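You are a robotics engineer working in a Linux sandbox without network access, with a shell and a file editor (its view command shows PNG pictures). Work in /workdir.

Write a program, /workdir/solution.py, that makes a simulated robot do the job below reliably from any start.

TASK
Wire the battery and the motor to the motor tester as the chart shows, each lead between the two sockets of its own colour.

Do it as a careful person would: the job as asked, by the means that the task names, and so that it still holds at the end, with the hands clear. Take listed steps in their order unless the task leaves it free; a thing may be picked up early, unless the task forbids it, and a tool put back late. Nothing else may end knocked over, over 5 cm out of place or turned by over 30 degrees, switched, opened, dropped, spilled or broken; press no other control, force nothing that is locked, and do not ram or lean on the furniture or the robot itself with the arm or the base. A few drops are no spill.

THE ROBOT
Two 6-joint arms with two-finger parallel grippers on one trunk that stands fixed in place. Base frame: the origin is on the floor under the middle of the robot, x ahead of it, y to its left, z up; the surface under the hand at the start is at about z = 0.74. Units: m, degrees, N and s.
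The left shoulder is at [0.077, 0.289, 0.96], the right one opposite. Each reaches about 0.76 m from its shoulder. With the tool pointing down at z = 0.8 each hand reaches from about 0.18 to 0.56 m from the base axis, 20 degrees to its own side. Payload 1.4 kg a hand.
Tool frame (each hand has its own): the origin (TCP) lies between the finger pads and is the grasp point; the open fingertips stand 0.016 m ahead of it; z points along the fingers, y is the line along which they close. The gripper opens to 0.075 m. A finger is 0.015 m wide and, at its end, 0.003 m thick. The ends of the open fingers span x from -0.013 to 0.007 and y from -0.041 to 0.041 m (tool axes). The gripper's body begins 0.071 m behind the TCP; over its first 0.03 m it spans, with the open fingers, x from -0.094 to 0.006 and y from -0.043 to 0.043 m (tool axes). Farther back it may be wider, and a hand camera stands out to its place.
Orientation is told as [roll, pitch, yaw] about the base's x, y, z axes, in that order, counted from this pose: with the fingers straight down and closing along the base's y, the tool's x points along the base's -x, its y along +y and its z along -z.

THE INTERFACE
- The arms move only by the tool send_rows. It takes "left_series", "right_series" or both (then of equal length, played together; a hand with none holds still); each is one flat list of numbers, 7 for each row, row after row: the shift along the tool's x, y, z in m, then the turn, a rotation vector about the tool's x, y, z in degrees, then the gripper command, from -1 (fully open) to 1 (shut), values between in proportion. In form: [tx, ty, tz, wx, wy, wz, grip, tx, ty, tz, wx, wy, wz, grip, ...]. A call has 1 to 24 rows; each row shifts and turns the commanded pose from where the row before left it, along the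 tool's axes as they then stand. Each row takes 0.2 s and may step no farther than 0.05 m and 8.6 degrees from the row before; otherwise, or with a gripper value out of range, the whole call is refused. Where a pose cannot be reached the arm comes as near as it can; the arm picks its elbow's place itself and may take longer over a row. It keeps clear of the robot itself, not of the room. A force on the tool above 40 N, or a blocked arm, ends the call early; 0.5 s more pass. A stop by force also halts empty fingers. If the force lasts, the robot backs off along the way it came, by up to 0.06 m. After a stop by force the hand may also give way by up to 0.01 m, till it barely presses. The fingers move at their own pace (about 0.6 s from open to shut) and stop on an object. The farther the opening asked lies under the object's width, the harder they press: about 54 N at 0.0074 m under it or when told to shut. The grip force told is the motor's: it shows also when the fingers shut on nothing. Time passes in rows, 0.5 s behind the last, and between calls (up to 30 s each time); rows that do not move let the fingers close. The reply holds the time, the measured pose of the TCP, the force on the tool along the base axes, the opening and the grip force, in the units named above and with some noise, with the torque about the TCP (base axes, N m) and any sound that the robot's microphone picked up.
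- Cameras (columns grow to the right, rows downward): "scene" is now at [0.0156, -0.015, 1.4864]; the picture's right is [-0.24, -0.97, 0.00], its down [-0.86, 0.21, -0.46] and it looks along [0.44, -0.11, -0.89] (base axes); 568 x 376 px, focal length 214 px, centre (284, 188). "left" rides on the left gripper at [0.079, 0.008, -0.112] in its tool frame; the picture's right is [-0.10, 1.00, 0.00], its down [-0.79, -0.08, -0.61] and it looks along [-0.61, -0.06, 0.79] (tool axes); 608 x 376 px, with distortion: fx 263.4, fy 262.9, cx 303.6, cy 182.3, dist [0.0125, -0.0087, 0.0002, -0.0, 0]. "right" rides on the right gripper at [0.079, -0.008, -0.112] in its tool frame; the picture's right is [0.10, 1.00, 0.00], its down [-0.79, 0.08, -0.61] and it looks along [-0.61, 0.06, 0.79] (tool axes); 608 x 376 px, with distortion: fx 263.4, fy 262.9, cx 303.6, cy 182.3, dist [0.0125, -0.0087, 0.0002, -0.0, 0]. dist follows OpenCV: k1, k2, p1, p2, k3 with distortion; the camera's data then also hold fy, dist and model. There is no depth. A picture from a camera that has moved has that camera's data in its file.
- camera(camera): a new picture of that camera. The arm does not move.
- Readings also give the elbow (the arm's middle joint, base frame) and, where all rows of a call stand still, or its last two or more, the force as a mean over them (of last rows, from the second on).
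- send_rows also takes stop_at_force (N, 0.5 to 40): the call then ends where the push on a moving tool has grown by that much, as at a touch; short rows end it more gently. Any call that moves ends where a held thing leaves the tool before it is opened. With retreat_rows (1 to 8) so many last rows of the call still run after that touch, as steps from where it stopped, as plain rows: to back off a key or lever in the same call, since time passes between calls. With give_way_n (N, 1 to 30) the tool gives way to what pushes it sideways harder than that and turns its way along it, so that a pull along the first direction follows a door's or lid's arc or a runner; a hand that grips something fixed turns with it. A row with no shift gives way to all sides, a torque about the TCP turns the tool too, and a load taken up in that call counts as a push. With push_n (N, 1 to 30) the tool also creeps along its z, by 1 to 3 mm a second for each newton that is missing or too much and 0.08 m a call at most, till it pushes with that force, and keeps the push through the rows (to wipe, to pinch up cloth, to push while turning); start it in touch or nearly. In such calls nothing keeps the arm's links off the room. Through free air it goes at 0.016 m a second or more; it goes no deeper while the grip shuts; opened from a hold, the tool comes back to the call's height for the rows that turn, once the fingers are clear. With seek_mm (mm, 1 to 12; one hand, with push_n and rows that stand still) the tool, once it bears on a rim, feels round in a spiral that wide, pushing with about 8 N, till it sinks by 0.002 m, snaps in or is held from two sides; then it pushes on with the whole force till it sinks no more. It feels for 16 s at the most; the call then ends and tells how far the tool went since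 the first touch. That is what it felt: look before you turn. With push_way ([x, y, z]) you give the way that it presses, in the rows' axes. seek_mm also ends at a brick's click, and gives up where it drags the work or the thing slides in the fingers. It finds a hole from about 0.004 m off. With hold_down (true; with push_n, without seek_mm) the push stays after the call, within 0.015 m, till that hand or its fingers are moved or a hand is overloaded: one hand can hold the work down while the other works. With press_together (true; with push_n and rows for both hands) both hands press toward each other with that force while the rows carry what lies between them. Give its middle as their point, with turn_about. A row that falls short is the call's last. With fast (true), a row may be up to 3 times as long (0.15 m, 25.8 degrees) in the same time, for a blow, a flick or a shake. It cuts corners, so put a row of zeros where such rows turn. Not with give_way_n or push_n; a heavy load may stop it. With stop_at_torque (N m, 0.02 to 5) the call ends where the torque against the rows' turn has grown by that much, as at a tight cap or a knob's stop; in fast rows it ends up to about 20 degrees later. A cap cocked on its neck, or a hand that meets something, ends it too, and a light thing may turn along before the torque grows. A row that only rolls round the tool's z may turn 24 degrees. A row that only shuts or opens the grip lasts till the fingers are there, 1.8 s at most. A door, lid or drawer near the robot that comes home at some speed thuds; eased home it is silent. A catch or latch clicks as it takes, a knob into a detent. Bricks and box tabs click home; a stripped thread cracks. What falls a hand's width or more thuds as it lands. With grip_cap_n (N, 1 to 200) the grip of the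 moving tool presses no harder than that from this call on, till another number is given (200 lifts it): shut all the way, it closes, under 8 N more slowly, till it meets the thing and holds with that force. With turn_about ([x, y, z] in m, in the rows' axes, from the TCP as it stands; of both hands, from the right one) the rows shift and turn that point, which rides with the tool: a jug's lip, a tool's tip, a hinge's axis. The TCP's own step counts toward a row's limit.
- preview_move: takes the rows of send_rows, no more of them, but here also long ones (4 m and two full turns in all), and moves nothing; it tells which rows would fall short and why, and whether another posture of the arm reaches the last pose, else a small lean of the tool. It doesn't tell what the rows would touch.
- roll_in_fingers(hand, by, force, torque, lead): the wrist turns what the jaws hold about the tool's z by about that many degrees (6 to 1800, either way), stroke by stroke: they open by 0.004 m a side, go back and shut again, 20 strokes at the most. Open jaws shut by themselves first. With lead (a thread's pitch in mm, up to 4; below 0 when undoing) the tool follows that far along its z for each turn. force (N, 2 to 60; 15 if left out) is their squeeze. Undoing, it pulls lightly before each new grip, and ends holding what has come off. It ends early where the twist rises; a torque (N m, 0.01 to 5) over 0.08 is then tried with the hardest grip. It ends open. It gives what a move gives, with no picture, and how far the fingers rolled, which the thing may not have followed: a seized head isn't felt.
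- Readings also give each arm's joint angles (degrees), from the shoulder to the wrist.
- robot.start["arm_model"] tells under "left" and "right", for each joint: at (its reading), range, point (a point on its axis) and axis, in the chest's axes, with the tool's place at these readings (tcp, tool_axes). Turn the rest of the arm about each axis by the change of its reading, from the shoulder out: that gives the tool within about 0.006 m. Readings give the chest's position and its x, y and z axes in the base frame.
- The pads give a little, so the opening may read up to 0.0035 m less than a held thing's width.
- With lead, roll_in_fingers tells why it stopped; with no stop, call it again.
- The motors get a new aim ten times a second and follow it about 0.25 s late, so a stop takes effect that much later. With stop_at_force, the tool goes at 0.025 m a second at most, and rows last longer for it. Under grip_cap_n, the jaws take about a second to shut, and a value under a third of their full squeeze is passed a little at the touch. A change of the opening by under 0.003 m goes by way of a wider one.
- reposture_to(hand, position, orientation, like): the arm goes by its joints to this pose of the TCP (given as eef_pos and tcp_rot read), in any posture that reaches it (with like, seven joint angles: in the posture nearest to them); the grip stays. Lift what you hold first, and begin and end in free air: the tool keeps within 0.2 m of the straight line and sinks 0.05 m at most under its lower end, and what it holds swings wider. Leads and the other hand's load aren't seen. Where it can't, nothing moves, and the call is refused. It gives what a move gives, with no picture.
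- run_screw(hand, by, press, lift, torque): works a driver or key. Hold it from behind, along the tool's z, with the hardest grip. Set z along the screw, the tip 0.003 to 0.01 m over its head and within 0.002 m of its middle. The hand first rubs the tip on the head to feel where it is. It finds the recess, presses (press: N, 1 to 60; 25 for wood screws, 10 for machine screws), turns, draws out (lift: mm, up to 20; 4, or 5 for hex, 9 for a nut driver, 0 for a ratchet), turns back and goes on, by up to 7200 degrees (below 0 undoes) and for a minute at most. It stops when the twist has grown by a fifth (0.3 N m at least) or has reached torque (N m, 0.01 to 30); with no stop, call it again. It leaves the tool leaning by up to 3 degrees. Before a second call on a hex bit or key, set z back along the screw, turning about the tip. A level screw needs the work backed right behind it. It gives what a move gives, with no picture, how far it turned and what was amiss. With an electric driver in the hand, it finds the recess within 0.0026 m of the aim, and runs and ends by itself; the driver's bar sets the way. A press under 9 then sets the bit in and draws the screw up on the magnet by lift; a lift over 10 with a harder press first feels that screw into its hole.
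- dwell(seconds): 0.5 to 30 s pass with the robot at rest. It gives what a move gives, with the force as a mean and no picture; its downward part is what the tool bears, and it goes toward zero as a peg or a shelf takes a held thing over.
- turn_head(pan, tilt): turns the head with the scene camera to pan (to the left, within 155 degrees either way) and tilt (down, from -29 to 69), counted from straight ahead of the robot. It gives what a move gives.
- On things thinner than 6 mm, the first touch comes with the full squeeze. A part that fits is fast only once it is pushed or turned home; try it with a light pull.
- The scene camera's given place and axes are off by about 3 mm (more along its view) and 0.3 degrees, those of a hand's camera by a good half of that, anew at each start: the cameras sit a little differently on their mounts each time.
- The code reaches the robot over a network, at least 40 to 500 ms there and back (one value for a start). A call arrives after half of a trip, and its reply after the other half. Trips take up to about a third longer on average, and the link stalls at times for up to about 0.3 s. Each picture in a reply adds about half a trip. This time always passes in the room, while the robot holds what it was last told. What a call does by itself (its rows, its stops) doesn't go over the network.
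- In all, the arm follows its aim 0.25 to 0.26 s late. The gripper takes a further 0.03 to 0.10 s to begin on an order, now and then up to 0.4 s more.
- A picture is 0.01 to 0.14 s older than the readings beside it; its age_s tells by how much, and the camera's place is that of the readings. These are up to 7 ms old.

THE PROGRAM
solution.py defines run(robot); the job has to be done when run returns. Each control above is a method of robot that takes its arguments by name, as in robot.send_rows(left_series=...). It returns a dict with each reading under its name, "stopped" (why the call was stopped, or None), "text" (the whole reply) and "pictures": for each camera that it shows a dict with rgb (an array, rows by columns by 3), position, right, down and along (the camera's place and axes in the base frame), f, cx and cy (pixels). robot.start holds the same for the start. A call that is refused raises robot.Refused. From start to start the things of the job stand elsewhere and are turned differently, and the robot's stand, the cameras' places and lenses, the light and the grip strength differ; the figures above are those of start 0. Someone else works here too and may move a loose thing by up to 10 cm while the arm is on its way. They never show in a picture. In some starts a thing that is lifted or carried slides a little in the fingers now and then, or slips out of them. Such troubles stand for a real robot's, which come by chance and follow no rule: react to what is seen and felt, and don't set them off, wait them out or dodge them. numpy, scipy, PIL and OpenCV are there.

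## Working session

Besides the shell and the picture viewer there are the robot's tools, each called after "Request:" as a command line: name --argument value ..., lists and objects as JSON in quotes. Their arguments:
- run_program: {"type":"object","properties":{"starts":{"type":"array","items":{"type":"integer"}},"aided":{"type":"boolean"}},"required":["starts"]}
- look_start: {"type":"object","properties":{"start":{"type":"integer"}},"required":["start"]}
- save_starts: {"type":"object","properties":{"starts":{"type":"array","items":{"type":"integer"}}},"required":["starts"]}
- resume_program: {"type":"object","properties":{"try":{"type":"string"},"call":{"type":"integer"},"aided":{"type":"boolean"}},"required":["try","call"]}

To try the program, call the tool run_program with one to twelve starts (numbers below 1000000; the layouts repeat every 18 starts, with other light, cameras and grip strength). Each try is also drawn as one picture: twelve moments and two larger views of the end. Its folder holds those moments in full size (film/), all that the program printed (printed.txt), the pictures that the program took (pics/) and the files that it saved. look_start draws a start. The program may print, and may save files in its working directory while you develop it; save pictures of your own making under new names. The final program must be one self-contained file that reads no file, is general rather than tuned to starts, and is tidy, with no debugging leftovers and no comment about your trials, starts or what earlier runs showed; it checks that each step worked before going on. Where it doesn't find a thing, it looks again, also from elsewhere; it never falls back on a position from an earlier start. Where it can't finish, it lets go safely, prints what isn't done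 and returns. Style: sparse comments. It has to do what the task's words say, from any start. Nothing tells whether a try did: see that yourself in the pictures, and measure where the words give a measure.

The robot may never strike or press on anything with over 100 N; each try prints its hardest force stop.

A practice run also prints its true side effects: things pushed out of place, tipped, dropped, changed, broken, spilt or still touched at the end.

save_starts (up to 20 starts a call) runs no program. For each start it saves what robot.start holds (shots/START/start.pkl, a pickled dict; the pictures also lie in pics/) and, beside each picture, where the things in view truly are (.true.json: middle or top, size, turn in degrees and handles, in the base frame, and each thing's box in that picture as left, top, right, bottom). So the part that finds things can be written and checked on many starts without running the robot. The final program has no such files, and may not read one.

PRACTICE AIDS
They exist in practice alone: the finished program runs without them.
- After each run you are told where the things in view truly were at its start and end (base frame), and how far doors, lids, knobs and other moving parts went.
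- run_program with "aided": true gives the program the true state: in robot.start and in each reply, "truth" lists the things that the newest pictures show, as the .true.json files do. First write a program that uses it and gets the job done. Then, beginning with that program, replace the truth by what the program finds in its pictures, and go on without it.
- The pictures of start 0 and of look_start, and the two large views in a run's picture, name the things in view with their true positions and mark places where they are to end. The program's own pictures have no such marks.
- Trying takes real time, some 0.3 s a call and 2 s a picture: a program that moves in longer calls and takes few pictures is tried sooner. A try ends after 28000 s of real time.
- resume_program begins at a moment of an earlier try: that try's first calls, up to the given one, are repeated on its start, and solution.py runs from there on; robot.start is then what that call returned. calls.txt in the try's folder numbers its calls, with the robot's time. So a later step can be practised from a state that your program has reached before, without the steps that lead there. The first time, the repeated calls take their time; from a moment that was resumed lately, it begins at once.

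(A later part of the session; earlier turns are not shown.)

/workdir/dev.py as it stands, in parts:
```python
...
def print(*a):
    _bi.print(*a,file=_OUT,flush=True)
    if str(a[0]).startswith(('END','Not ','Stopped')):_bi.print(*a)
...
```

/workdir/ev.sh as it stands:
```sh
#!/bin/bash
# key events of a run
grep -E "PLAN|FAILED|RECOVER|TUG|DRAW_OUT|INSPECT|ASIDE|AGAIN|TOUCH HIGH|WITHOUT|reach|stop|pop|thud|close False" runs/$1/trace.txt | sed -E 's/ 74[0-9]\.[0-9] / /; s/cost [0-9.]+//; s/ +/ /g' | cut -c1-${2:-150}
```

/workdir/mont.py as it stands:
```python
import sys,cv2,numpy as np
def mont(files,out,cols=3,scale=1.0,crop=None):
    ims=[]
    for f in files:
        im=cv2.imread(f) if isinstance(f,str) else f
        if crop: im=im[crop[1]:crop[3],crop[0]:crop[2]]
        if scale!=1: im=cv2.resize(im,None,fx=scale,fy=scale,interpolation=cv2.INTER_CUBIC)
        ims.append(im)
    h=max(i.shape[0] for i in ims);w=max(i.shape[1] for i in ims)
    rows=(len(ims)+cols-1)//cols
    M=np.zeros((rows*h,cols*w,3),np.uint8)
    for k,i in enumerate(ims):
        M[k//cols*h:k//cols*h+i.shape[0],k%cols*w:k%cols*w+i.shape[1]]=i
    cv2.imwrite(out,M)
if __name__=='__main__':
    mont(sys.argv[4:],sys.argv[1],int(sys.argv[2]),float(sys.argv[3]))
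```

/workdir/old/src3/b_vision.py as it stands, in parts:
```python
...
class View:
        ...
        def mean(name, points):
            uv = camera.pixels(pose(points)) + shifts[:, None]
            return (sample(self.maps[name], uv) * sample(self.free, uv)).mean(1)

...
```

```bash
cd /workdir; for s in 0 3 8 15; do echo "== $s"; ./ev.sh 016_start$s 130; done
```

```text
== 0
#18 p7 t=35 PLAN right red (435 -29 y4 p0.2) lean 20 tester red[444 -27 746 y4 t90] red[447 -74 746 y4 t90]
#48 p14 t=95 PLAN left red (438 -78 y-28 p0.1) lean 20 battery red[481 22 770 y0 t91] red[447 -73 746 y-29 t90]
 #75 p19 AGAIN ('battery', 'red') 13.3 1
#89 p21 t=191 PLAN right blue (376 -165 y-8 p0.6) lean 20 motor blu[393 -114 746 y-8 t90] blu[386 -162 746 y-8 t90]
#119 p27 t=253 PLAN right blue (410 -95 y42 p-0.1) lean 20 tester blu[421 -92 746 y42 t90] blu[481 -187 770 y0 t91]
#150 p34 t=315 PLAN right yellow (348 -246 y31 p-0.0) lean 20 motor yel[360 -242 746 y31 t90] yel[385 -284 746 y31 t90]
#180 p41 t=376 PLAN right yellow (408 -312 y-42 p-0.0) lean 20 tester yel[481 -215 770 y-1 t90] yel[421 -309 746 y-41 t90]
#211 p48 t=443 PLAN right orange (377 19 y-29 p0.2) lean 20 tester ora[420 73 746 y-26 t90] ora[389 22 746 y-28 t90]
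#241 p55 t=506 PLAN right orange (377 110 y69 p0.1) lean 20 motor ora[389 113 746 y69 t90] ora[481 -102 770 y0 t91]
 #244 p56 PICK FAILED h 43.7 ora[390 112 746 y77 t90] ora[481 -102 770 y0 t91]
#244 p56 t=514 RECOVER orange ora[390 112 746 y77 t90] ora[481 -102 770 y0 t91]
#247 p57 t=518 INSPECT 2
#253 p60 DRAW_OUT ('tester', 'orange') ora[390 112 746 y77 t90] ora[481 -102 770 y0 t91]
 #263 right ['heard: pop'] [2.4, 1.5, 0.3]
#286 p66 t=614 PLAN left orange (353 -165 y-118 p-0.3) lean 20 None RELAY (385 4 746.0 y0 p0.0) ora[366 -162 746 y243 t90] ora[481
 #290 p67 PICK FAILED h 41.9 ora[366 -162 746 y243 t90] ora[481 -102 770 y0 t90]
#290 p67 t=625 PLAN left black (426 193 y1 p0.2) lean 20 battery bla[438 244 746 y1 t90]
 #319 p73 AGAIN ('battery', 'black') 12.3 1
#334 p75 t=716 PLAN left black (414 223 y41 p0.3) lean 20 tester bla[426 229 746 y42 t90] bla[481 120 770 y1 t89]
#392 p93 t=834 RECOVER orange ora[366 -162 746 y243 t90] ora[481 -102 770 y0 t90]
#395 p94 t=841 PLAN right orange (354 -166 y-117 p0.2) lean 20 back None RELAY (385 -284 746.0 y-70 p0.0) ora[366 -162 746 y243 t9
#416 p98 t=891 PLAN right orange (392 -240 y-82 p0.3) lean 20 motor ora[404 -236 746 y-81 t90] ora[481 -102 770 y0 t90]
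#443 p104 t=946 INSPECT 10
== 3
#20 p8 t=29 PLAN right yellow (419 -126 y-34 p-0.2) lean 20 tester yel[422 -121 746 y-34 t90] yel[396 -162 746 y-34 t90]
#50 p15 t=76 PLAN right yellow (395 -163 y-58 p0.0) lean 20 motor yel[481 -24 770 y0 t91] yel[396 -161 746 y-57 t90]
#78 p21 t=123 PLAN right orange (419 63 y4 p0.1) lean 20 tester ora[418 112 746 y4 t90] ora[422 64 746 y4 t90]
#106 p27 t=170 PLAN right orange (413 97 y57 p0.1) lean 20 motor ora[416 101 746 y57 t90] ora[481 -52 770 y0 t91]
#136 p34 t=225 PLAN right red (357 -2 y31 p0.5) lean 20 tester red[345 37 746 y21 t90] red[360 0 746 y30 t88]
#164 p40 t=271 PLAN left red (424 185 y36 p0.2) lean 20 battery red[427 189 746 y36 t90] red[481 72 770 y0 t91]
#198 p47 t=322 PLAN left black (300 155 y-10 p0.4) lean -4 None RELAY (393 224 746.0 y0 p0.0) bla[311 205 746 y-10 t90] bla[303 15
 #206 p49 TOUCH HIGH 4.3
#225 p52 t=363 PLAN left blue (436 -12 y-17 p0.0) lean 20 tester blu[445 -10 746 y-16 t90] blu[432 -56 746 y-15 t90]
 #233 p54 TOUCH HIGH 6.8
 #238 p55 TOUCH HIGH 8.4
 #238 p55 PICK FAILED h 8.4 blu[445 -10 746 y-16 t90] blu[432 -56 746 y-14 t90]
#238 p55 t=383 PLAN left black (383 215 y-30 p0.2) lean 20 battery bla[390 217 746 y-30 t90] bla[398 227 759 y1 t92]
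 #242 p56 PICK FAILED h 44.8 bla[390 217 746 y-30 t90] bla[398 227 759 y1 t92]
#242 p56 t=388 PLAN left black (408 217 y2 p-0.8) lean 20 battery bla[390 217 746 y-30 t90] bla[398 227 759 y1 t92]
 #258 p60 PLUG_IN FAILED ('battery', 'black') bla[398 227 746 y19 t90] bla[423 169 778 y5 t89]
 #258 p60 ASIDE black
#269 p61 t=429 PLAN left black (385 150 y-4 p0.3) lean 20 tester bla[396 223 746 y9 t90] bla[390 153 746 y-4 t89]
 #295 p66 AGAIN ('tester', 'black') 10.2 1
#310 p68 t=499 PLAN left black (379 184 y68 p0.2) lean 20 battery bla[384 187 746 y68 t90] bla[481 44 770 y0 t90]
 #313 p69 PICK FAILED h 45.5 bla[384 187 746 y68 t90] bla[481 44 770 y0 t90]
#313 p69 t=505 RECOVER black bla[384 187 746 y68 t90] bla[481 44 770 y0 t90]
#316 p70 t=511 PLAN left black (380 184 y68 p0.5) lean 20 battery bla[384 187 746 y68 t90] bla[481 44 770 y0 t90]
 #319 p71 PICK FAILED h 46.6 bla[384 187 746 y68 t90] bla[481 44 770 y0 t90]
#319 p71 t=518 RECOVER black bla[384 187 746 y68 t90] bla[481 44 770 y0 t90]
#322 p72 t=522 INSPECT 2
#328 p75 DRAW_OUT ('tester', 'black') bla[384 187 746 y68 t90] bla[481 44 770 y0 t90]
 #337 left ['heard: pop'] [0.8, -0.3, 0.0]
#364 p82 t=603 PLAN left black (328 40 y-101 p-0.2) lean 20 battery bla[332 41 748 y-6 t73] bla[481 44 770 y0 t89]
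 #367 p83 PICK FAILED h 47.0 bla[332 41 748 y-6 t73] bla[481 44 770 y0 t89]
#367 p83 t=610 PLAN left black (398 -47 y-94 p-0.3) lean 20 battery bla[332 41 748 y-6 t73] bla[481 44 770 y0 t89]
 #371 p84 PICK FAILED h 45.9 bla[332 41 748 y-6 t73] bla[481 44 770 y0 t89]
#371 p84 t=615 RECOVER black bla[332 41 748 y-6 t73] bla[481 44 770 y0 t89]
#374 p85 t=619 PLAN left blue (418 -56 y-189 p-0.3) lean 20 back None RELAY (304 31 746.0 y35 p0.0) blu[445 -10 746 y-15 t90] blu[
 #377 p86 PICK FAILED h 44.8 blu[445 -10 746 y-15 t90] blu[432 -56 746 y-14 t90]
#377 p86 t=626 RECOVER black bla[326 33 746 y25 t90] bla[481 44 770 y0 t89]
#380 p87 t=629 PLAN left black (323 30 y-140 p0.0) lean 20 battery bla[326 33 746 y25 t90] bla[481 44 770 y0 t89]
 #385 p89 PICK FAILED h 19.0 bla[326 33 746 y25 t90] bla[481 44 770 y0 t89]
#385 p89 t=640 PLAN left black (322 32 y-139 p0.4) lean 20 battery bla[326 33 746 y25 t90] bla[481 44 770 y0 t89]
 #391 p91 PICK FAILED h 17.9 bla[326 33 746 y25 t90] bla[481 44 770 y0 t89]
#391 p91 t=647 RECOVER black bla[326 33 746 y25 t90] bla[481 44 770 y0 t89]
#394 p92 t=653 INSPECT 2
#400 p95 DRAW_OUT ('tester', 'black') bla[326 33 746 y25 t90] bla[481 44 770 y0 t89]
 #410 left ['heard: pop'] [-1.2, 1.0, 0.6]
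#431 p100 t=733 PLAN left black (448 107 y12 p0.3) lean 20 battery bla[454 110 746 y11 t90] bla[481 44 770 y0 t91]
#460 p106 t=777 RECOVER blue blu[445 -10 746 y-11 t90] blu[433 -56 746 y-10 t90]
#462 p107 t=780 RECOVER blue blu[445 -10 746 y-11 t90] blu[433 -56 746 y-10 t90]
#464 p108 t=783 RECOVER blue blu[445 -10 746 y-11 t90] blu[433 -56 746 y-10 t90]
#466 p109 t=788 RECOVER blue blu[445 -10 746 y-11 t90] blu[433 -56 746 y-10 t90]
#468 p110 t=791 RECOVER blue blu[445 -10 746 y-11 t90] blu[433 -56 746 y-10 t90]
#470 p111 t=794 RECOVER blue blu[445 -10 746 y-11 t90] blu[433 -56 746 y-10 t90]
#472 p112 t=797 RECOVER blue blu[445 -10 746 y-11 t90] blu[433 -56 746 y-10 t90]
#475 p113 t=804 RECOVER blue blu[445 -10 746 y-11 t90] blu[433 -56 746 y-10 t90]
#478 p114 t=809 RECOVER blue blu[445 -10 746 y-11 t90] blu[433 -56 746 y-10 t90]
#480 p115 t=812 PLAN left blue (440 -12 y-11 p0.3) lean 20 tester blu[445 -10 746 y-11 t90] blu[433 -56 746 y-10 t90]
 #488 p117 TOUCH HIGH 6.3
 #493 p118 TOUCH HIGH 9.1
 #493 p118 PICK FAILED h 9.1 blu[445 -10 746 y-11 t90] blu[433 -56 746 y-10 t90]
#493 p118 t=830 RECOVER blue blu[445 -10 746 y-11 t90] blu[433 -56 746 y-10 t90]
#496 p119 TUG blue blu[445 -10 746 y-11 t90] blu[433 -56 746 y-10 t90]
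#509 p121 t=856 PLAN right blue (372 -45 y-0 p0.3) lean 20 motor blu[367 -11 746 y-11 t90] blu[376 -42 746 y0 t90]
#538 p127 t=907 PLAN right blue (376 -12 y67 p0.1) lean 20 tester blu[380 -12 746 y67 t90] blu[481 -137 770 y0 t90]
#563 p132 t=948 INSPECT 10
== 8
#16 p6 t=21 PLAN right blue (339 45 y-2 p0.2) lean 20 tester blu[340 46 746 y-2 t90] blu[338 -2 746 y-2 t90]
 #24 p8 TOUCH HIGH 3.0
#51 p14 t=75 PLAN right blue (379 -35 y-37 p0.1) lean 20 motor blu[431 54 770 y0 t91] blu[376 -37 746 y-39 t90]
#80 p20 t=122 PLAN right yellow (342 -73 y-2 p22.4) lean 20 tester yel[346 -73 746 y7 t90] yel[352 -120 746 y7 t90]
 #104 p27 PLUG_IN FAILED ('tester', 'yellow') yel[384 24 761 y-1 t102] yel[353 -108 746 y-44 t90]
 #104 p27 ASIDE yellow
#115 p28 t=180 PLAN right orange (394 121 y6 p0.2) lean 20 tester ora[390 165 746 y5 t90] ora[394 117 746 y5 t90]
#145 p34 t=230 PLAN right orange (371 134 y49 p0.2) lean 20 motor ora[371 131 746 y48 t90] ora[430 -2 770 y0 t91]
#174 p40 t=285 PLAN left black (308 263 y-10 p0.4) lean -4 None RELAY (346 231 746.0 y0 p0.0) bla[311 259 746 y-13 t90] bla[300 21
 #183 p42 TOUCH HIGH 3.6
#202 p45 t=328 PLAN left black (341 231 y-7 p0.1) lean 20 tester bla[342 228 746 y-6 t90] bla[334 195 746 y1 t90]
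#231 p51 t=378 PLAN left black (346 187 y52 p0.3) lean 20 battery bla[431 94 770 y0 t91] bla[346 185 746 y233 t90]
#262 p58 t=426 PLAN left yellow (356 -100 y-26 p0.2) lean 20 tester yel[349 39 746 y28 t90] yel[353 -103 746 y-26 t90]
 #265 p59 PICK FAILED h 47.0 yel[349 39 746 y28 t90] yel[353 -103 746 y-26 t90]
#265 p59 t=431 PLAN left red (322 115 y-2 p0.2) lean 8 None RELAY (347 256 746.0 y0 p0.0) red[328 124 746 y-20 t90] red[322 112 74
 #269 p60 PICK FAILED h 48.1 red[328 124 746 y-20 t90] red[322 112 746 y-2 t90]
#269 p60 t=437 PLAN left red (329 129 y-20 p0.7) lean 20 battery red[328 124 746 y-20 t90] red[322 112 746 y-2 t90]
 #273 p61 PICK FAILED h 46.1 red[328 124 746 y-20 t90] red[322 112 746 y-2 t90]
#273 p61 t=441 PLAN left yellow (351 42 y29 p0.1) lean 20 tester yel[349 39 746 y28 t90] yel[353 -103 746 y-26 t90]
 #343 p86 PLUG_IN FAILED ('tester', 'yellow') yel[409 26 767 y1 t93] yel[359 -88 746 y-44 t90]
 #343 p86 ASIDE yellow
#354 p87 t=563 PLAN left yellow (350 67 y10 p0.4) lean 20 motor yel[351 63 746 y10 t90] yel[343 -61 746 y-30 t90]
#383 p93 t=612 PLAN right yellow (341 -60 y85 p-0.0) lean 20 tester yel[431 -115 770 y0 t89] yel[341 -58 746 y85 t90]
 #387 p94 PICK FAILED h 44.3 yel[431 -115 770 y0 t89] yel[341 -58 746 y85 t90]
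#387 p94 t=622 RECOVER yellow yel[431 -115 770 y0 t89] yel[341 -58 746 y85 t90]
#390 p95 t=626 INSPECT 2
#398 p98 DRAW_OUT ('motor', 'yellow') yel[431 -115 770 y0 t89] yel[341 -58 746 y85 t90]
 #407 right ['heard: pop'] [0.4, -0.2, 0.7]
#430 p104 t=707 PLAN left yellow (276 -234 y-88 p-0.4) lean 20 tester yel[431 -115 770 y0 t90] yel[272 -237 746 y-88 t90]
 #432 left ['left hand out of reach, approached as far as the arm can: row 14 (row 14: the arm would meet the other arm; short by 
 #433 left ['left hand out of reach, approached as far as the arm can: row 1 (row 1: the arm would meet the other arm; short by 0.
 #440 p106 TOUCH HIGH 4.0
#466 p111 t=770 RECOVER red red[328 124 746 y-20 t90] red[322 112 746 y-2 t90]
#468 p112 TUG red red[328 124 746 y-20 t90] red[322 112 746 y-2 t90]
#468 p112 t=773 RECOVER red red[328 124 746 y-20 t90] red[322 112 746 y-2 t90]
#470 p113 TUG red red[328 124 746 y-20 t90] red[322 112 746 y-2 t90]
#470 p113 t=776 RECOVER red red[328 124 746 y-20 t90] red[322 112 746 y-2 t90]
#472 p114 TUG red red[328 124 746 y-20 t90] red[322 112 746 y-2 t90]
#472 p114 t=781 RECOVER red red[328 124 746 y-20 t90] red[322 112 746 y-2 t90]
#474 p115 TUG red red[328 124 746 y-20 t90] red[322 112 746 y-2 t90]
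#474 p115 t=785 RECOVER red red[328 124 746 y-20 t90] red[322 112 746 y-2 t90]
#476 p116 TUG red red[328 124 746 y-20 t90] red[322 112 746 y-2 t90]
#476 p116 t=788 RECOVER red red[328 124 746 y-20 t90] red[322 112 746 y-2 t90]
#478 p117 TUG red red[328 124 746 y-20 t90] red[322 112 746 y-2 t90]
#478 p117 t=791 RECOVER red red[328 124 746 y-20 t90] red[322 112 746 y-2 t90]
#481 p118 TUG red red[328 124 746 y-20 t90] red[322 112 746 y-2 t90]
#481 p118 t=797 RECOVER red red[328 124 746 y-20 t90] red[322 112 746 y-2 t90]
#484 p119 TUG red red[328 124 746 y-20 t90] red[322 112 746 y-2 t90]
#484 p119 t=802 RECOVER red red[328 124 746 y-20 t90] red[322 112 746 y-2 t90]
#486 p120 TUG red red[328 124 746 y-20 t90] red[322 112 746 y-2 t90]
#486 p120 t=805 RECOVER red red[328 124 746 y-20 t90] red[322 112 746 y-2 t90]
#488 p121 TUG red red[328 124 746 y-20 t90] red[322 112 746 y-2 t90]
#502 p123 t=839 RECOVER red red[341 39 746 y-34 t90] red[327 32 746 y-15 t90]
#504 p124 TUG red red[341 39 746 y-34 t90] red[327 32 746 y-15 t90]
 #510 p125 TOUCH HIGH 3.5
#518 p126 t=871 PLAN left red (320 115 y-38 p0.3) lean 20 battery red[322 112 746 y-39 t90] red[294 58 746 y-44 t90]
#551 p132 t=931 PLAN left red (291 102 y-86 p0.2) lean 20 tester red[430 250 770 y1 t89] red[293 97 746 y-88 t90]
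#577 p137 t=976 INSPECT 10
== 15
#20 p8 t=36 PLAN right yellow (331 -42 y-18 p0.2) lean 20 tester yel[339 -40 746 y-17 t90] yel[324 -86 746 y-17 t90]
#49 p14 t=92 PLAN right yellow (326 -90 y-71 p0.3) lean 20 motor yel[481 26 770 y0 t91] yel[331 -91 746 y-70 t90]
#78 p20 t=149 PLAN left black (359 220 y30 p0.2) lean 20 tester bla[340 259 746 y31 t90] bla[363 219 746 y31 t90]
 #106 p26 AGAIN ('tester', 'black') 8.3 1
#120 p28 t=233 PLAN left black (338 251 y82 p0.2) lean 20 battery bla[346 250 746 y82 t90] bla[481 94 770 y0 t89]
#164 p40 t=308 PLAN left orange (413 175 y51 p0.2) lean 20 tester ora[414 192 746 y33 t87] ora[426 173 746 y50 t90]
#192 p46 t=364 RECOVER orange ora[475 104 748 y-50 t72] ora[481 -2 770 y-1 t90]
#194 p47 t=368 RECOVER orange ora[475 104 748 y-50 t72] ora[481 -2 770 y-1 t90]
#196 p48 t=374 INSPECT 2
#203 p51 DRAW_OUT ('tester', 'orange') ora[475 104 748 y-50 t72] ora[481 -2 770 y-1 t90]
 #213 right ['heard: pop'] [0.9, 0.6, -0.5]
#234 p56 t=461 PLAN right orange (352 -75 y-70 p-0.1) lean 20 motor ora[363 -79 746 y110 t90] ora[481 -2 770 y0 t90]
 #237 p57 PICK FAILED h 45.9 ora[363 -79 746 y110 t90] ora[481 -2 770 y0 t90]
#237 p57 t=469 PLAN right orange (350 -77 y-70 p0.5) lean 20 motor ora[363 -79 746 y110 t90] ora[481 -2 770 y0 t90]
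 #241 p58 PICK FAILED h 46.7 ora[363 -79 746 y110 t90] ora[481 -2 770 y0 t90]
#241 p58 t=474 RECOVER orange ora[363 -79 746 y110 t90] ora[481 -2 770 y0 t90]
#245 p59 t=483 INSPECT 2
#252 p62 DRAW_OUT ('tester', 'orange') ora[363 -79 746 y110 t90] ora[481 -2 770 y0 t90]
 #262 right ['heard: pop'] [-2.8, -2.7, 1.0]
#283 p67 t=573 PLAN right orange (288 55 y87 p0.1) lean 20 motor ora[303 51 747 y84 t84] ora[481 -2 770 y0 t91]
 #286 p68 PICK FAILED h 45.1 ora[303 51 747 y84 t84] ora[481 -2 770 y0 t91]
#286 p68 t=580 PLAN left red (419 77 y18 p0.3) lean 20 tester red[433 72 746 y17 t90] red[444 25 746 y16 t90]
#319 p75 t=637 PLAN left red (430 34 y-28 p0.0) lean 20 battery red[481 122 770 y0 t90] red[444 29 746 y-28 t90]
 #327 p77 TOUCH HIGH 3.4
 #333 p78 close False h 2.0 w 13.5
 #336 p78 PICK FAILED h 18.8 red[481 122 770 y0 t90] red[447 32 746 y-27 t90]
#339 p79 t=676 PLAN left red (433 36 y-27 p-0.0) lean 20 battery red[481 122 770 y0 t90] red[447 32 746 y-27 t90]
#371 p86 t=736 RECOVER orange ora[302 52 747 y84 t84] ora[481 -2 770 y0 t91]
#373 p87 t=740 INSPECT 2
#380 p90 DRAW_OUT ('tester', 'orange') ora[302 52 747 y84 t84] ora[481 -2 770 y0 t91]
 #390 right ['heard: pop'] [0.3, 1.1, -0.3]
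#414 p96 t=832 PLAN right orange (428 73 y-4 p0.3) lean 20 motor ora[443 69 746 y-5 t90] ora[481 -2 770 y0 t90]
#445 p103 t=890 PLAN right blue (323 84 y14 p0.3) lean 20 tester blu[338 80 746 y12 t90] blu[350 19 746 y6 t90]
 #453 p105 TOUCH HIGH 3.6
#480 p111 t=951 PLAN right blue (372 1 y-24 p0.3) lean 20 motor blu[481 54 770 y0 t91] blu[386 -3 746 y-25 t90]
#510 p118 t=1003 INSPECT 10
```

```bash
cd /workdir; for s in 13 6; do echo "== $s"; ./ev.sh 016_start$s 130; done; ls runs/016_start6 runs/016_start6/film | head -40
```

```text
== 13
#22 p9 t=30 PLAN right blue (388 -174 y1 p0.2) lean 20 tester blu[390 -168 746 y1 t90] blu[391 -216 746 y1 t90]
#51 p15 t=76 PLAN right blue (398 -220 y-56 p0.4) lean 20 motor blu[480 -96 770 y0 t90] blu[397 -214 746 y-56 t90]
#82 p22 t=125 PLAN right orange (346 -20 y-9 p0.2) lean 20 tester ora[351 32 746 y-7 t87] ora[343 -16 746 y-8 t90]
#111 p28 t=175 PLAN right orange (389 36 y75 p0.2) lean 20 motor ora[384 41 746 y74 t88] ora[480 -152 770 y0 t91]
#140 p34 t=231 PLAN right black (361 -82 y102 p0.4) lean 20 tester bla[309 -90 746 y105 t89] bla[356 -78 747 y101 t85]
 #143 p35 PICK FAILED h 45.3 bla[309 -90 746 y105 t89] bla[356 -78 747 y101 t85]
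#143 p35 t=238 PLAN right black (313 -94 y105 p0.6) lean 20 tester bla[309 -90 746 y105 t89] bla[356 -78 747 y101 t85]
 #147 p36 PICK FAILED h 46.0 bla[309 -90 746 y105 t89] bla[356 -78 747 y101 t85]
#147 p36 t=243 PLAN right black (304 63 y95 p0.2) lean 20 tester bla[309 -90 746 y105 t89] bla[356 -78 747 y101 t85]
 #151 p37 PICK FAILED h 44.8 bla[309 -90 746 y105 t89] bla[356 -78 747 y101 t85]
#151 p37 t=248 PLAN right yellow (328 -294 y30 p0.3) lean 20 tester yel[301 -244 746 y28 t90] yel[324 -286 746 y28 t90]
#183 p44 t=302 PLAN right yellow (359 -201 y2 p0.1) lean 20 motor yel[353 -198 746 y2 t90] yel[480 -124 770 y0 t90]
 #186 p45 PICK FAILED h 46.2 yel[353 -198 746 y2 t90] yel[480 -124 770 y0 t90]
#186 p45 t=307 PLAN right yellow (359 -201 y2 p0.9) lean 20 motor yel[353 -198 746 y2 t90] yel[480 -124 770 y0 t90]
 #192 p47 PICK FAILED h 18.8 yel[355 -207 746 y133 t90] yel[480 -124 770 y0 t90]
#192 p47 t=314 RECOVER yellow yel[355 -207 746 y133 t90] yel[480 -124 770 y0 t90]
#195 p48 t=318 INSPECT 2
#201 p51 DRAW_OUT ('tester', 'yellow') yel[355 -207 746 y133 t90] yel[480 -124 770 y0 t90]
 #211 right ['heard: pop'] [-1.0, -0.9, 0.0]
 #215 right ['right hand out of reach, approached as far as the arm can: row 6 (row 6: joint 4 at its end (1 is at the shoulder); 
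 #216 right ['right hand out of reach, approached as far as the arm can: row 1 (row 1: joint 4 at its end (1 is at the shoulder); 
 #216 p53 BRING FAILED w 10.9
#234 p56 t=399 PLAN right yellow (345 7 y62 p-0.1) lean 20 motor yel[339 12 748 y65 t93] yel[481 -124 770 y-1 t90]
#263 p62 t=452 PLAN right black (360 -85 y104 p0.4) lean 20 battery bla[317 -95 749 y100 t85] bla[354 -81 747 y102 t83]
#294 p69 t=505 RECOVER black bla[367 -190 747 y243 t83] bla[481 69 770 y2 t90]
#296 p70 t=508 INSPECT 2
#303 p73 DRAW_OUT ('battery', 'black') bla[367 -190 747 y243 t83] bla[481 69 770 y2 t90]
 #313 left ['heard: pop'] [0.6, -1.2, 0.6]
#340 p80 t=591 PLAN right black (327 141 y85 p0.1) lean 20 tester bla[328 143 746 y85 t90] bla[481 70 770 y1 t90]
#371 p86 t=644 PLAN right red (431 -113 y44 p0.2) lean 20 tester red[407 -89 746 y35 t90] red[428 -115 746 y42 t90]
 #385 p89 BRING FAILED w 10.9
 #385 p89 ASIDE red
#397 p90 t=687 PLAN right red (365 -49 y22 p0.2) lean 20 tester red[447 -84 746 y8 t90] red[364 -49 746 y21 t90]
#426 p96 t=731 RECOVER red red[468 -92 746 y-14 t90] red[481 -28 770 y-1 t91]
#428 p97 t=734 RECOVER red red[468 -92 746 y-14 t90] red[481 -28 770 y-1 t91]
#430 p98 t=738 INSPECT 2
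#439 p102 DRAW_OUT ('tester', 'red') red[468 -92 746 y-14 t90] red[481 -28 770 y-1 t91]
 #449 left ['heard: pop'] [-2.1, 2.8, 0.3]
#470 p107 t=816 PLAN right red (358 38 y84 p0.1) lean 26 battery red[359 37 746 y82 t90] red[481 -28 770 y1 t89]
#498 p112 t=863 INSPECT 10
== 6
#23 p9 t=34 PLAN left blue (480 28 y24 p0.4) lean 20 tester blu[485 29 746 y24 t90] blu[491 -18 746 y27 t90]
#53 p15 t=79 PLAN right blue (488 -18 y-14 p0.1) lean 20 motor blu[531 54 770 y0 t92] blu[493 -18 746 y-15 t90]
#84 p22 t=127 PLAN left orange (490 135 y29 p0.3) lean 20 tester ora[473 177 746 y28 t90] ora[496 135 746 y28 t90]
#116 p29 t=178 PLAN right orange (459 154 y53 p0.1) lean 26 motor ora[465 152 746 y53 t90] ora[531 -2 770 y0 t91]
 #125 p31 TOUCH HIGH 3.1
#152 p36 t=242 PLAN left black (435 261 y-36 p-0.4) lean 20 battery bla[471 297 746 y-36 t90] bla[443 258 746 y-36 t90]
#199 p48 t=312 PLAN left black (475 306 y33 p0.3) lean 20 tester bla[485 305 746 y33 t90] bla[530 220 770 y1 t91]
#240 p59 t=374 PLAN left red (393 46 y-9 p0.2) lean 20 tester red[409 56 746 y-29 t90] red[399 45 746 y-11 t90]
#273 p66 t=423 PLAN left red (442 66 y-72 p0.4) lean 20 battery red[450 63 746 y-73 t90] red[531 122 770 y0 t89]
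 #315 p74 AGAIN ('battery', 'red') 12.3 1
#332 p76 t=529 RECOVER yellow yel[483 -111 746 y211 t87] yel[480 -135 748 y172 t95]
#335 p77 TUG yellow yel[483 -111 746 y211 t87] yel[480 -135 748 y172 t95]
#348 p79 t=558 PLAN left yellow (403 -65 y40 p0.1) lean 20 tester yel[409 -66 746 y217 t86] yel[410 -90 747 y179 t93]
 #377 p85 AGAIN ('tester', 'yellow') 8.7 1
#391 p87 t=628 PLAN left yellow (418 -65 y-93 p0.2) lean 30 None RELAY (445 -130 746.0 y0 p0.0) yel[531 26 770 y180 t89] yel[420 -
#413 p91 t=662 PLAN right yellow (428 -98 y-49 p-0.4) lean 20 motor yel[531 26 770 y180 t90] yel[432 -100 746 y130 t90]
 #419 p93 PICK FAILED h 17.6 yel[531 26 770 y180 t90] yel[432 -100 746 y130 t90]
#419 p93 t=671 PLAN right yellow (427 -99 y-49 p0.5) lean 20 motor yel[531 26 770 y180 t90] yel[432 -100 746 y130 t90]
 #428 p95 TOUCH HIGH 5.3
#454 p100 t=721 INSPECT 10
runs/016_start6:
calls.txt
film
film.png
log
log.pkl
pics
printed.txt
solution.py
trace.txt

runs/016_start6/film:
00_0s.png
01_25s.png
02_65s.png
03_91s.png
04_133s.png
05_169s.png
06_247s.png
07_308s.png
08_432s.png
09_534s.png
10_698s.png
11_736s.png
```

```bash
cd /workdir; ls; ls shots | head -30; cat runs/016_start6/printed.txt | tail -40
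```

```text
base_dev.py
dev.py
dev_exp1.py
dev_exp2.py
e1.py
e2.py
e3.py
e4.py
e5.py
ed.py
ev.sh
exp3.py
exp4.py
kin.py
layouts.pkl
lib0.py
mont.py
old
pics
pm.py
ringv.py
rp.py
runs
shots
solution.py
src
start0
study1.py
study2.py
study3.py
study4.py
t1.py
t10.py
t11.py
t12.py
t13.py
t14.py
t15.py
t16.py
t17.py
t18.py
t19.py
t2.py
t20.py
t21.py
t22.py
t23.py
t24.py
t25.py
t26.py
t3.py
t4.py
t5.py
t6.py
t7.py
t8.py
t9.py
truecam.py
twins.pkl
v
vis.py
0
1
10
11
12
13
14
15
16
17
2
3
4
5
6
7
8
9
END calls 467 pictures 105 filled 10 real 920 cpu 48
```

View /workdir/runs/016_start6/film.png

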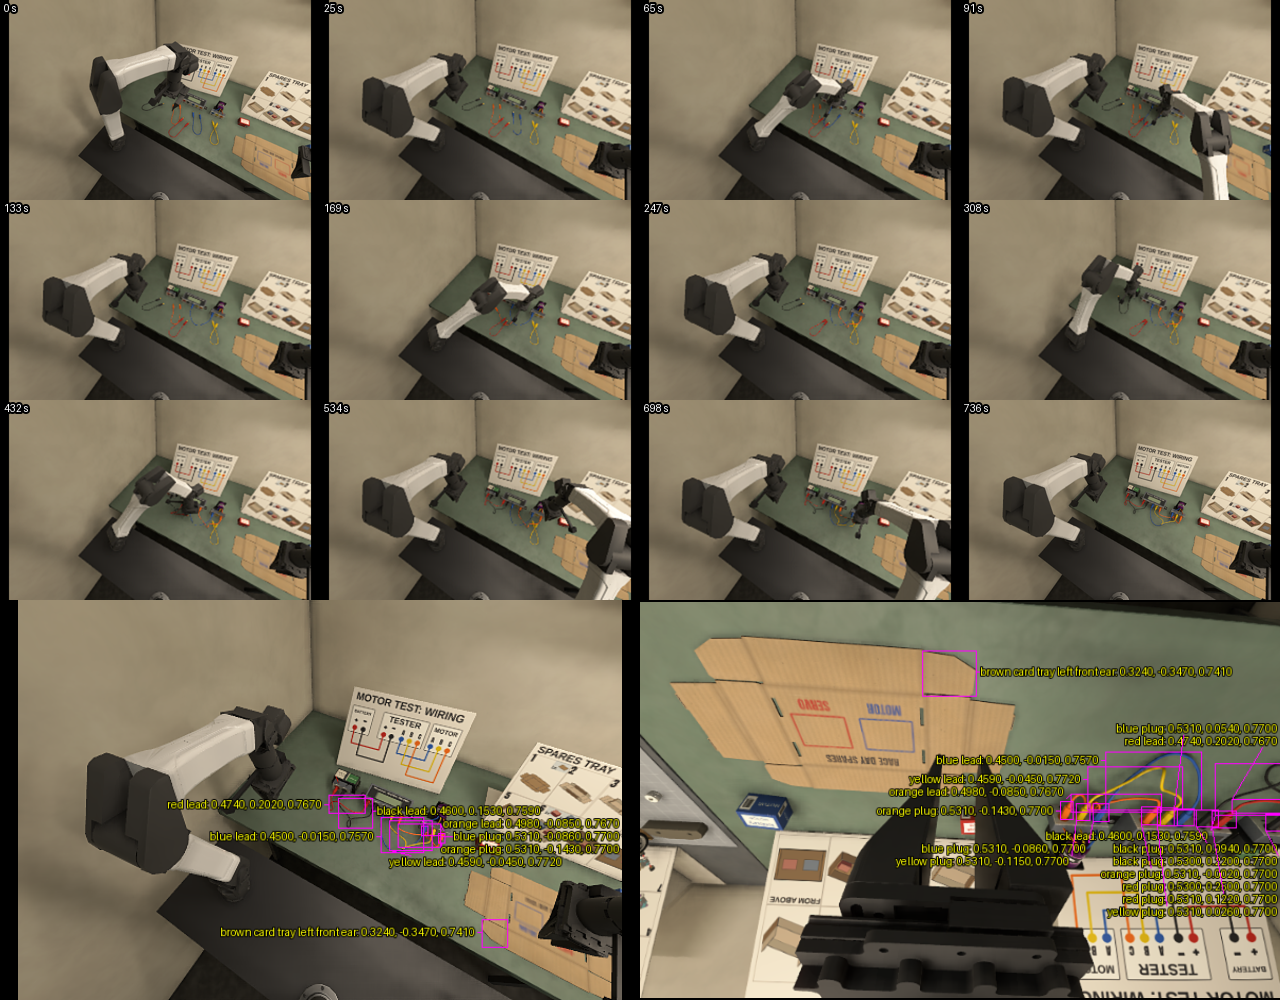

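```bash
cd /workdir; tail -25 runs/016_start6/trace.txt | cut -c1-170; echo; tail -25 runs/016_start13/trace.txt | cut -c1-170; grep -n "blue" runs/016_start13/trace.txt | head -20 | cut -c1-200; sed -n '/PLAN right blue (398/,/PLAN right orange/p' runs/016_start13/trace.txt | cut -c1-190; cat pm.py
```

```text
    #446 p100 push 4 from [-2.6 -0.7  0.2] depth 5.8 [ 7.4 -0.3  0.8] [-4.3, 1.8, 2.5]
    #447 p100 push 13 from [ 7.4 -0.3  0.8] depth 9.7 [14.9 -0.5  2.1] [-16.6, -1.5, 1.6]
    #448 p100 push 15 from [14.9 -0.5  2.1] depth 10.7 [16.7 -0.6  3.9] [-13.7, 2.4, 1.6]
      #449 right ['heard: snap'] [-19.1, 0.1, -1.3]
    #449 p100 push 17 from [16.7 -0.6  3.9] depth 13.0 [19.8 -1.   4. ] [-19.1, 0.1, -1.3]
    #450 p100 push 16 from [19.8 -1.   4. ] depth 13.1 [19.5 -0.8  4.2] [-11.8, 2.1, 2.5]
    #451 p100 push 0 from [19.5 -0.8  4.2] depth 14.7 [14.7  0.3  1.2] [-1.2, 1.0, 0.1]
    #451 p100 IN ('motor', 'yellow') yel[531 26 770 y181 t90] yel[531 -115 770 y181 t90]
#454 p100 t=721 INSPECT 10
    #458 p101 depth battery red 14.5
    #458 p101 depth battery black 13.6
    #460 p102 depth battery black 13.0
    #460 p102 depth tester red 14.2
    #460 p102 depth tester blue 14.4
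    #460 p102 depth tester yellow 14.6
    #462 p103 depth tester red 14.1
    #462 p103 depth tester black 14.3
    #462 p103 depth tester blue 14.3
    #462 p103 depth tester yellow 14.8
    #462 p103 depth tester orange 14.2
    #465 p104 depth tester orange 14.8
    #465 p104 depth motor blue 14.4
    #465 p104 depth motor yellow 15.4
    #465 p104 depth motor orange 14.2
END calls 467 pictures 105 filled 10 real 920 cpu 48

    #494 p112 push 16 from [25.3 -1.3  0.9] depth 18.4 [24.8 -1.   1.7] [-7.0, 4.6, -2.9]
    #495 p112 push 0 from [24.8 -1.   1.7] depth 17.5 [17.5  3.  -1.4] [0.4, -2.6, -5.4]
    #495 p112 IN ('battery', 'red') red[481 99 770 y2 t91] red[481 -28 770 y0 t90]
#498 p112 t=863 INSPECT 10
    #502 p113 depth battery red 14.5
    #502 p113 depth battery black 13.9
    #504 p114 depth battery black 13.4
    #504 p114 depth tester red 14.6
    #504 p114 depth tester black 14.2
    #504 p114 depth tester blue 13.6
    #507 p115 depth tester red 14.6
    #507 p115 depth tester black 0.0
    #507 p115 depth tester blue 13.4
    #507 p115 depth tester yellow 13.9
    #507 p115 depth tester orange 13.4
    #509 p116 depth tester orange 13.3
    #509 p116 depth motor blue 12.2
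    #509 p116 depth motor yellow 14.3
    #509 p116 depth motor orange 14.4
    #511 p117 depth tester yellow 14.7
    #511 p117 depth tester orange 13.1
    #511 p117 depth motor blue 13.5
    #511 p117 depth motor yellow 15.1
    #511 p117 depth motor orange 14.4
END calls 513 pictures 118 filled 10 real 1199 cpu 53
12:#22 p9 t=30 PLAN right blue (388 -174 746.0 y1 p0.2) lean 20  tester  cost 0.0 blu[390 -168 746 y1 t90] blu[391 -216 746 y1 t90]
27:    #45 p14 IN ('tester', 'blue') blu[480 -96 770 y0 t90] blu[397 -214 746 y-56 t90]
29:    #51 p15 layers {('blue', 'red')}
30:#51 p15 t=76 PLAN right blue (398 -220 746.0 y-56 p0.4) lean 20  motor  cost 0.0 blu[480 -96 770 y0 t90] blu[397 -214 746 y-56 t90]
46:    #76 p21 IN ('motor', 'blue') blu[480 -96 770 y0 t90] blu[480 -237 770 y0 t91]
307:    #504 p114 depth tester blue 13.6
310:    #507 p115 depth tester blue 13.4
314:    #509 p116 depth motor blue 12.2
319:    #511 p117 depth motor blue 13.5
#51 p15 t=76 PLAN right blue (398 -220 746.0 y-56 p0.4) lean 20  motor  cost 0.0 blu[480 -96 770 y0 t90] blu[397 -214 746 y-56 t90]
    #54 p16 scan right blu(401 -220 y-56 q0.96 c0.01 v0.00)
    #54 p16 follow True (401 -220 746.0 y-56 p1.3)
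    #56 p17 follow True (401 -219 746.2 y-56 p1.3)
    #59 p17 soft w 11.4
    #60 p17 close True h 0.1 w 10.7
    #61 p18 watch far q0.94 (11 0 -15.4 y0 p21.1) w 10.7 world (402 -220 746.3 y-55 p1.1) blu[480 -96 770 y0 t90] blu[397 -214 746 y-55 t89]
    #66 p19 watch far q0.90 (11 0 -15.4 y0 p21.1) w 10.7 world (445 -238 768.2 y0 p-0.2) blu[480 -96 770 y0 t90] blu[439 -233 769 y0 t91]
    #68 p20 watch near q0.89 (11 0 -15.4 y0 p21.1) w 10.7 world (465 -242 768.4 y0 p-0.4) blu[480 -96 770 y0 t90] blu[459 -237 769 y0 t91]
    #70 p21 watch near q0.98 (11 0 -15.4 y0 p21.0) w 10.7 world (467 -241 770.3 y0 p0.2) blu[480 -96 770 y0 t90] blu[461 -237 771 y0 t91]
    #72 p21 push 4 from [-1.6  0.5  0.4] depth 5.2 [ 6.8 -0.   0. ] [-4.6, 1.4, -4.2]
    #73 p21 push 13 from [ 6.8 -0.   0. ] depth 10.4 [15.6  0.1  1.8] [-8.6, 0.6, -2.4]
      #74 right ['heard: snap'] [-8.1, 0.5, -1.9]
    #74 p21 push 15 from [15.6  0.1  1.8] depth 12.5 [18.5  0.5  2.8] [-8.1, 0.5, -1.9]
    #75 p21 push 16 from [18.5  0.5  2.8] depth 12.8 [19.2  0.2  2.9] [-15.5, 0.7, -6.8]
    #76 p21 push 0 from [19.2  0.2  2.9] depth 14.1 [14.1 -0.1 -0.3] [1.7, 1.3, -2.8]
    #76 p21 IN ('motor', 'blue') blu[480 -96 770 y0 t90] blu[480 -237 770 y0 t91]
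    #82 p22 scan right red(418 -79 y8 q0.99 c0.00 v0.00) red(424 -127 y7 q0.96 c0.19 v0.00) bla(358 96 y32 q0.98 c0.00 v0.00) bla(325 131 y28 q0.97 c0.00 v0.00) yel(291 -252 y28 q0.97 c0.00 
#82 p22 t=125 PLAN right orange (346 -20 745.9 y-9 p0.2) lean 20  tester  cost 0.0 ora[351 32 746 y-7 t87] ora[343 -16 746 y-8 t90]
import sys,pickle,cv2,numpy as np
from mont import mont
# usage: pm.py run cols scale idx...   (pictures turned upright)
run,cols,scale=sys.argv[1],int(sys.argv[2]),float(sys.argv[3])
import glob
d=sorted(glob.glob('runs/%s*'%run),key=len)[0]
from rp import Lazy
L=pickle.load(open(d+'/log.pkl','rb')).get('log') or Lazy(d)
ims=[]
for a in sys.argv[4:]:
    i=int(a);im=cv2.imdecode(L[i]['pic']['rgb'],1)[::-1,::-1,::-1].copy()
    cv2.putText(im,'p%d #%d'%(i,L[i]['call']),(5,20),0,0.6,(255,255,255),2);ims.append(im)
mont(ims,'v/m.png',cols,scale)
```

```bash
cd /workdir; cat t21.py; python3 t21.py 016_start13 016_start6 016_start0 016_start1 016_start2 2>&1 | cut -c1-200 | head -60
```

```text
from rp import *
import sys
for name in sys.argv[1:]:
    R=Run(name);hist={}
    for i in range(len(R.L)):
        for t in R.L[i]['truth'] or []:
            a=(t.get('yaw',0)+90+90)%180-90
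            if 'plug' in t['name'] and abs(t['centre'][2]-0.77)<0.002 and abs(a)<6:
                h=hist.setdefault((t['name'],round(t['centre'][1]/0.05+0.3)),[]);x=round(t['centre'][0]*1e3)
                if not h or h[-1][1]!=x:h.append((i,x,round(a,1),round(t['tilt'],1)))
    print(name)
    top=max(h[-1][1] for h in hist.values())
    for k,h in hist.items():
        if h[-1][1]<top-1:print('  ',k,h[-5:])
016_start13
   ('blue plug', -4) [(19, 439, 0.0, 91), (20, 459, 0.0, 91), (21, 461, 0.0, 91), (22, 480, 0.0, 91), (90, 479, -2.0, 90)]
016_start6
016_start0
016_start1
016_start2
```

```bash
cd /workdir; python3 pm.py 016_start13 2 1.0 114 115 116 117
```

```text
(no output)
```

View /workdir/v/m.png

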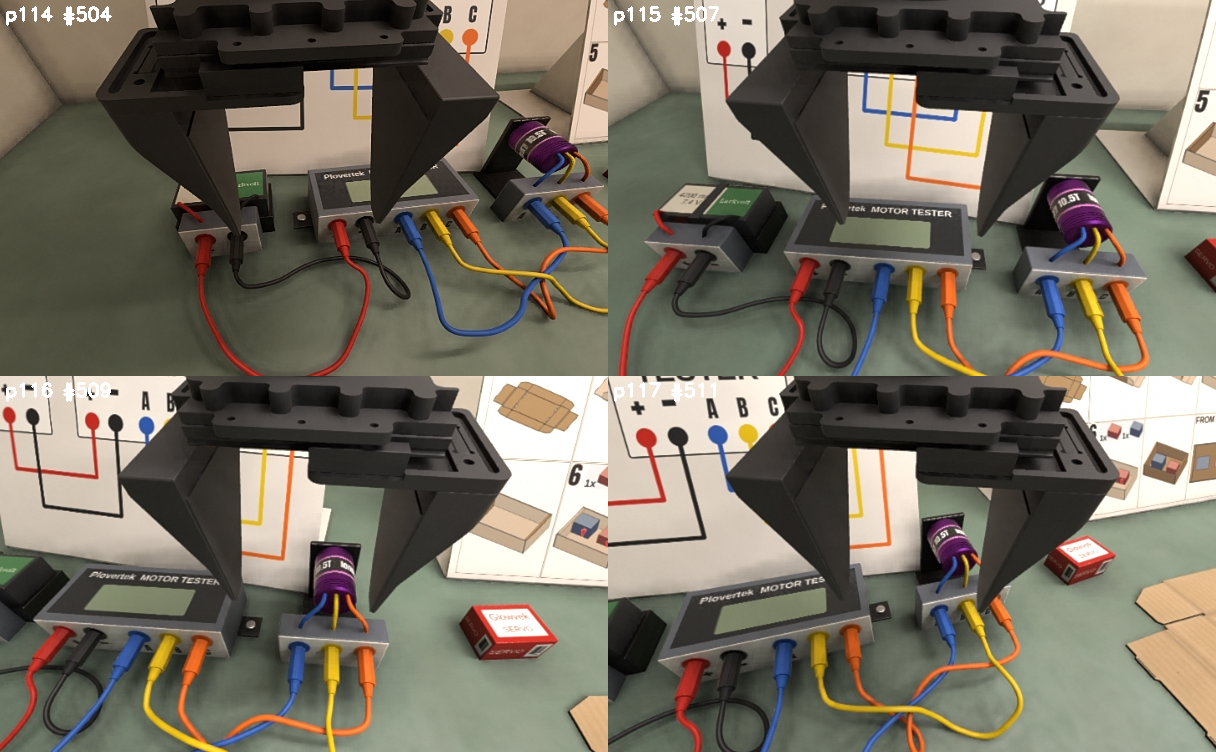

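```bash
cd /workdir; cat rp.py; cat > t27.py <<'E'
import re,glob,numpy as np,collections
out=[]
for f in sorted(glob.glob('runs/01[4-6]_start*/trace.txt')):
    T=open(f).read()
    k=T.rfind('INSPECT 10')
    if k<0: continue
    d=collections.defaultdict(list)
    for m in re.finditer(r'depth (\w+) (\w+) ([\d.]+)',T[k:]):
        d[m[1],m[2]].append(float(m[3]))
    for s,v in d.items():
        w=[x for x in v if x] or [0]
        out.append((np.mean(w),f[5:17],s,v))
out.sort()
for o in out[:22]:print('%.1f'%o[0],*o[1:])
print(len(out),np.percentile([o[0] for o in out],[5,25,50,75,95]))
E
python3 t27.py
```

```text
import sys,pickle,glob,types,cv2,numpy as np
from mont import mont
S=types.ModuleType('S');exec(''.join(open(f).read() for f in sorted(glob.glob('src/*.py'))),S.__dict__)
np.set_printoptions(precision=4,suppress=True,linewidth=200)
class Lazy:
    def __init__(s,d): s.d=d;s.n=len(glob.glob(d+'/log/*.pkl'))
    def __len__(s): return s.n
    def __getitem__(s,i):
        if i>=s.n: raise IndexError
        return pickle.load(open(s.d+'/log/%04d.pkl'%i,'rb'))
class Run:
    def __init__(s,name):
        s.dir=sorted(glob.glob('runs/%s*'%name),key=len)[0]
        s.D=pickle.load(open(s.dir+'/log.pkl','rb'));s.L=s.D.get('log') or Lazy(s.dir)
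        s.robot=types.SimpleNamespace(start=s.D['start']);s.job=S.Job(s.robot)
    def state(s,i):
        e=s.L[i];b=s.job.belief;b.mean,b.cov,b.index=e['mean'].copy(),e['cov'].copy(),dict(e['index']);s.job.scene.filled=set(e['filled'])
        return b
    def view(s,i,after=False):
        e=s.L[i];s.state(min(i+1,len(s.L)-1) if after else i)
        arm=s.job.arms[e['side']=='right'];arm.q,arm.width,arm.balance=e['q'],e['width'],e['balance']
        pic=dict(e['pic']);pic['rgb']=cv2.imdecode(pic['rgb'],1)
        v=S.View(arm,pic);arm.read=v.read
        return v
    def truth(s,i,colour=''):
        return [(t['name'],np.round(np.array(t['centre'])*1e3,1),t['yaw']+90,t['tilt']) for t in s.L[i]['truth'] or [] if 'plug' in t['name'] and colour in t['name']]
class Canvas:
    def __init__(s,view,box=None,k=1):
        im=view.picture['rgb'][...,::-1] if hasattr(view,'picture') else view
        s.box=box or (0,0,im.shape[1],im.shape[0]);s.k=k
        x0,y0,x1,y1=s.box
        s.im=cv2.resize(im[y0:y1,x0:x1],None,fx=k,fy=k,interpolation=cv2.INTER_CUBIC)
    def xy(s,uv): return tuple(int(round(c*16)) for c in (np.asarray(uv)-s.box[:2]+0.5)*s.k-0.5)
    def dots(s,uv,c=(255,255,255),r=1.5):
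        for p in np.atleast_2d(uv):
            if abs(p).max()<3000:cv2.circle(s.im,s.xy(p),int(r*16),c,-1,cv2.LINE_AA,4)
    def line(s,uv,c=(255,255,255)):
        for a,b in zip(uv,uv[1:]):
            if max(abs(a).max(),abs(b).max())<3000:cv2.line(s.im,s.xy(a),s.xy(b),c,1,cv2.LINE_AA,4)
    def outline(s,o,cam,pose):
        s.dots(cam.pixels(pose(o.points)),(255,255,255))
        for p,w in zip(o.seen,o.weights): s.dots(p,(0,255,0) if w>0.5 else (255,0,255),1.2)
    def done(s,text=''):
        im=s.im[::-1,::-1].copy();cv2.putText(im,text,(5,20),0,0.6,(255,255,255),2);return im
12.0 015_start2/t ('tester', 'blue') [11.5, 12.5]
12.7 015_start10/ ('tester', 'orange') [12.7]
12.8 016_start13/ ('motor', 'blue') [12.2, 13.5]
12.9 015_start11/ ('tester', 'red') [12.9]
12.9 015_start12/ ('motor', 'yellow') [12.9]
12.9 015_start8/t ('motor', 'blue') [12.9]
13.0 015_start13/ ('motor', 'blue') [13.0]
13.1 016_start14/ ('motor', 'blue') [13.1]
13.1 016_start2/t ('tester', 'yellow') [13.1]
13.2 015_start4/t ('motor', 'blue') [13.2]
13.2 015_start6/t ('tester', 'black') [13.2]
13.2 015_start7/t ('battery', 'red') [13.2]
13.2 016_start14/ ('motor', 'yellow') [13.2]
13.3 016_start13/ ('tester', 'orange') [13.4, 13.3, 13.1]
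13.3 015_start10/ ('motor', 'orange') [13.3]
13.3 015_start12/ ('battery', 'black') [13.3, 13.3]
13.3 015_start6/t ('motor', 'orange') [13.3]
13.3 015_start7/t ('motor', 'yellow') [13.3]
13.3 015_start7/t ('tester', 'orange') [13.3]
13.3 016_start6/t ('battery', 'black') [13.6, 13.0]
13.4 015_start13/ ('tester', 'blue') [13.7, 13.1]
13.4 015_start12/ ('motor', 'blue') [13.4]
220 [13.2    13.9    14.3    14.5625 14.9   ]
```

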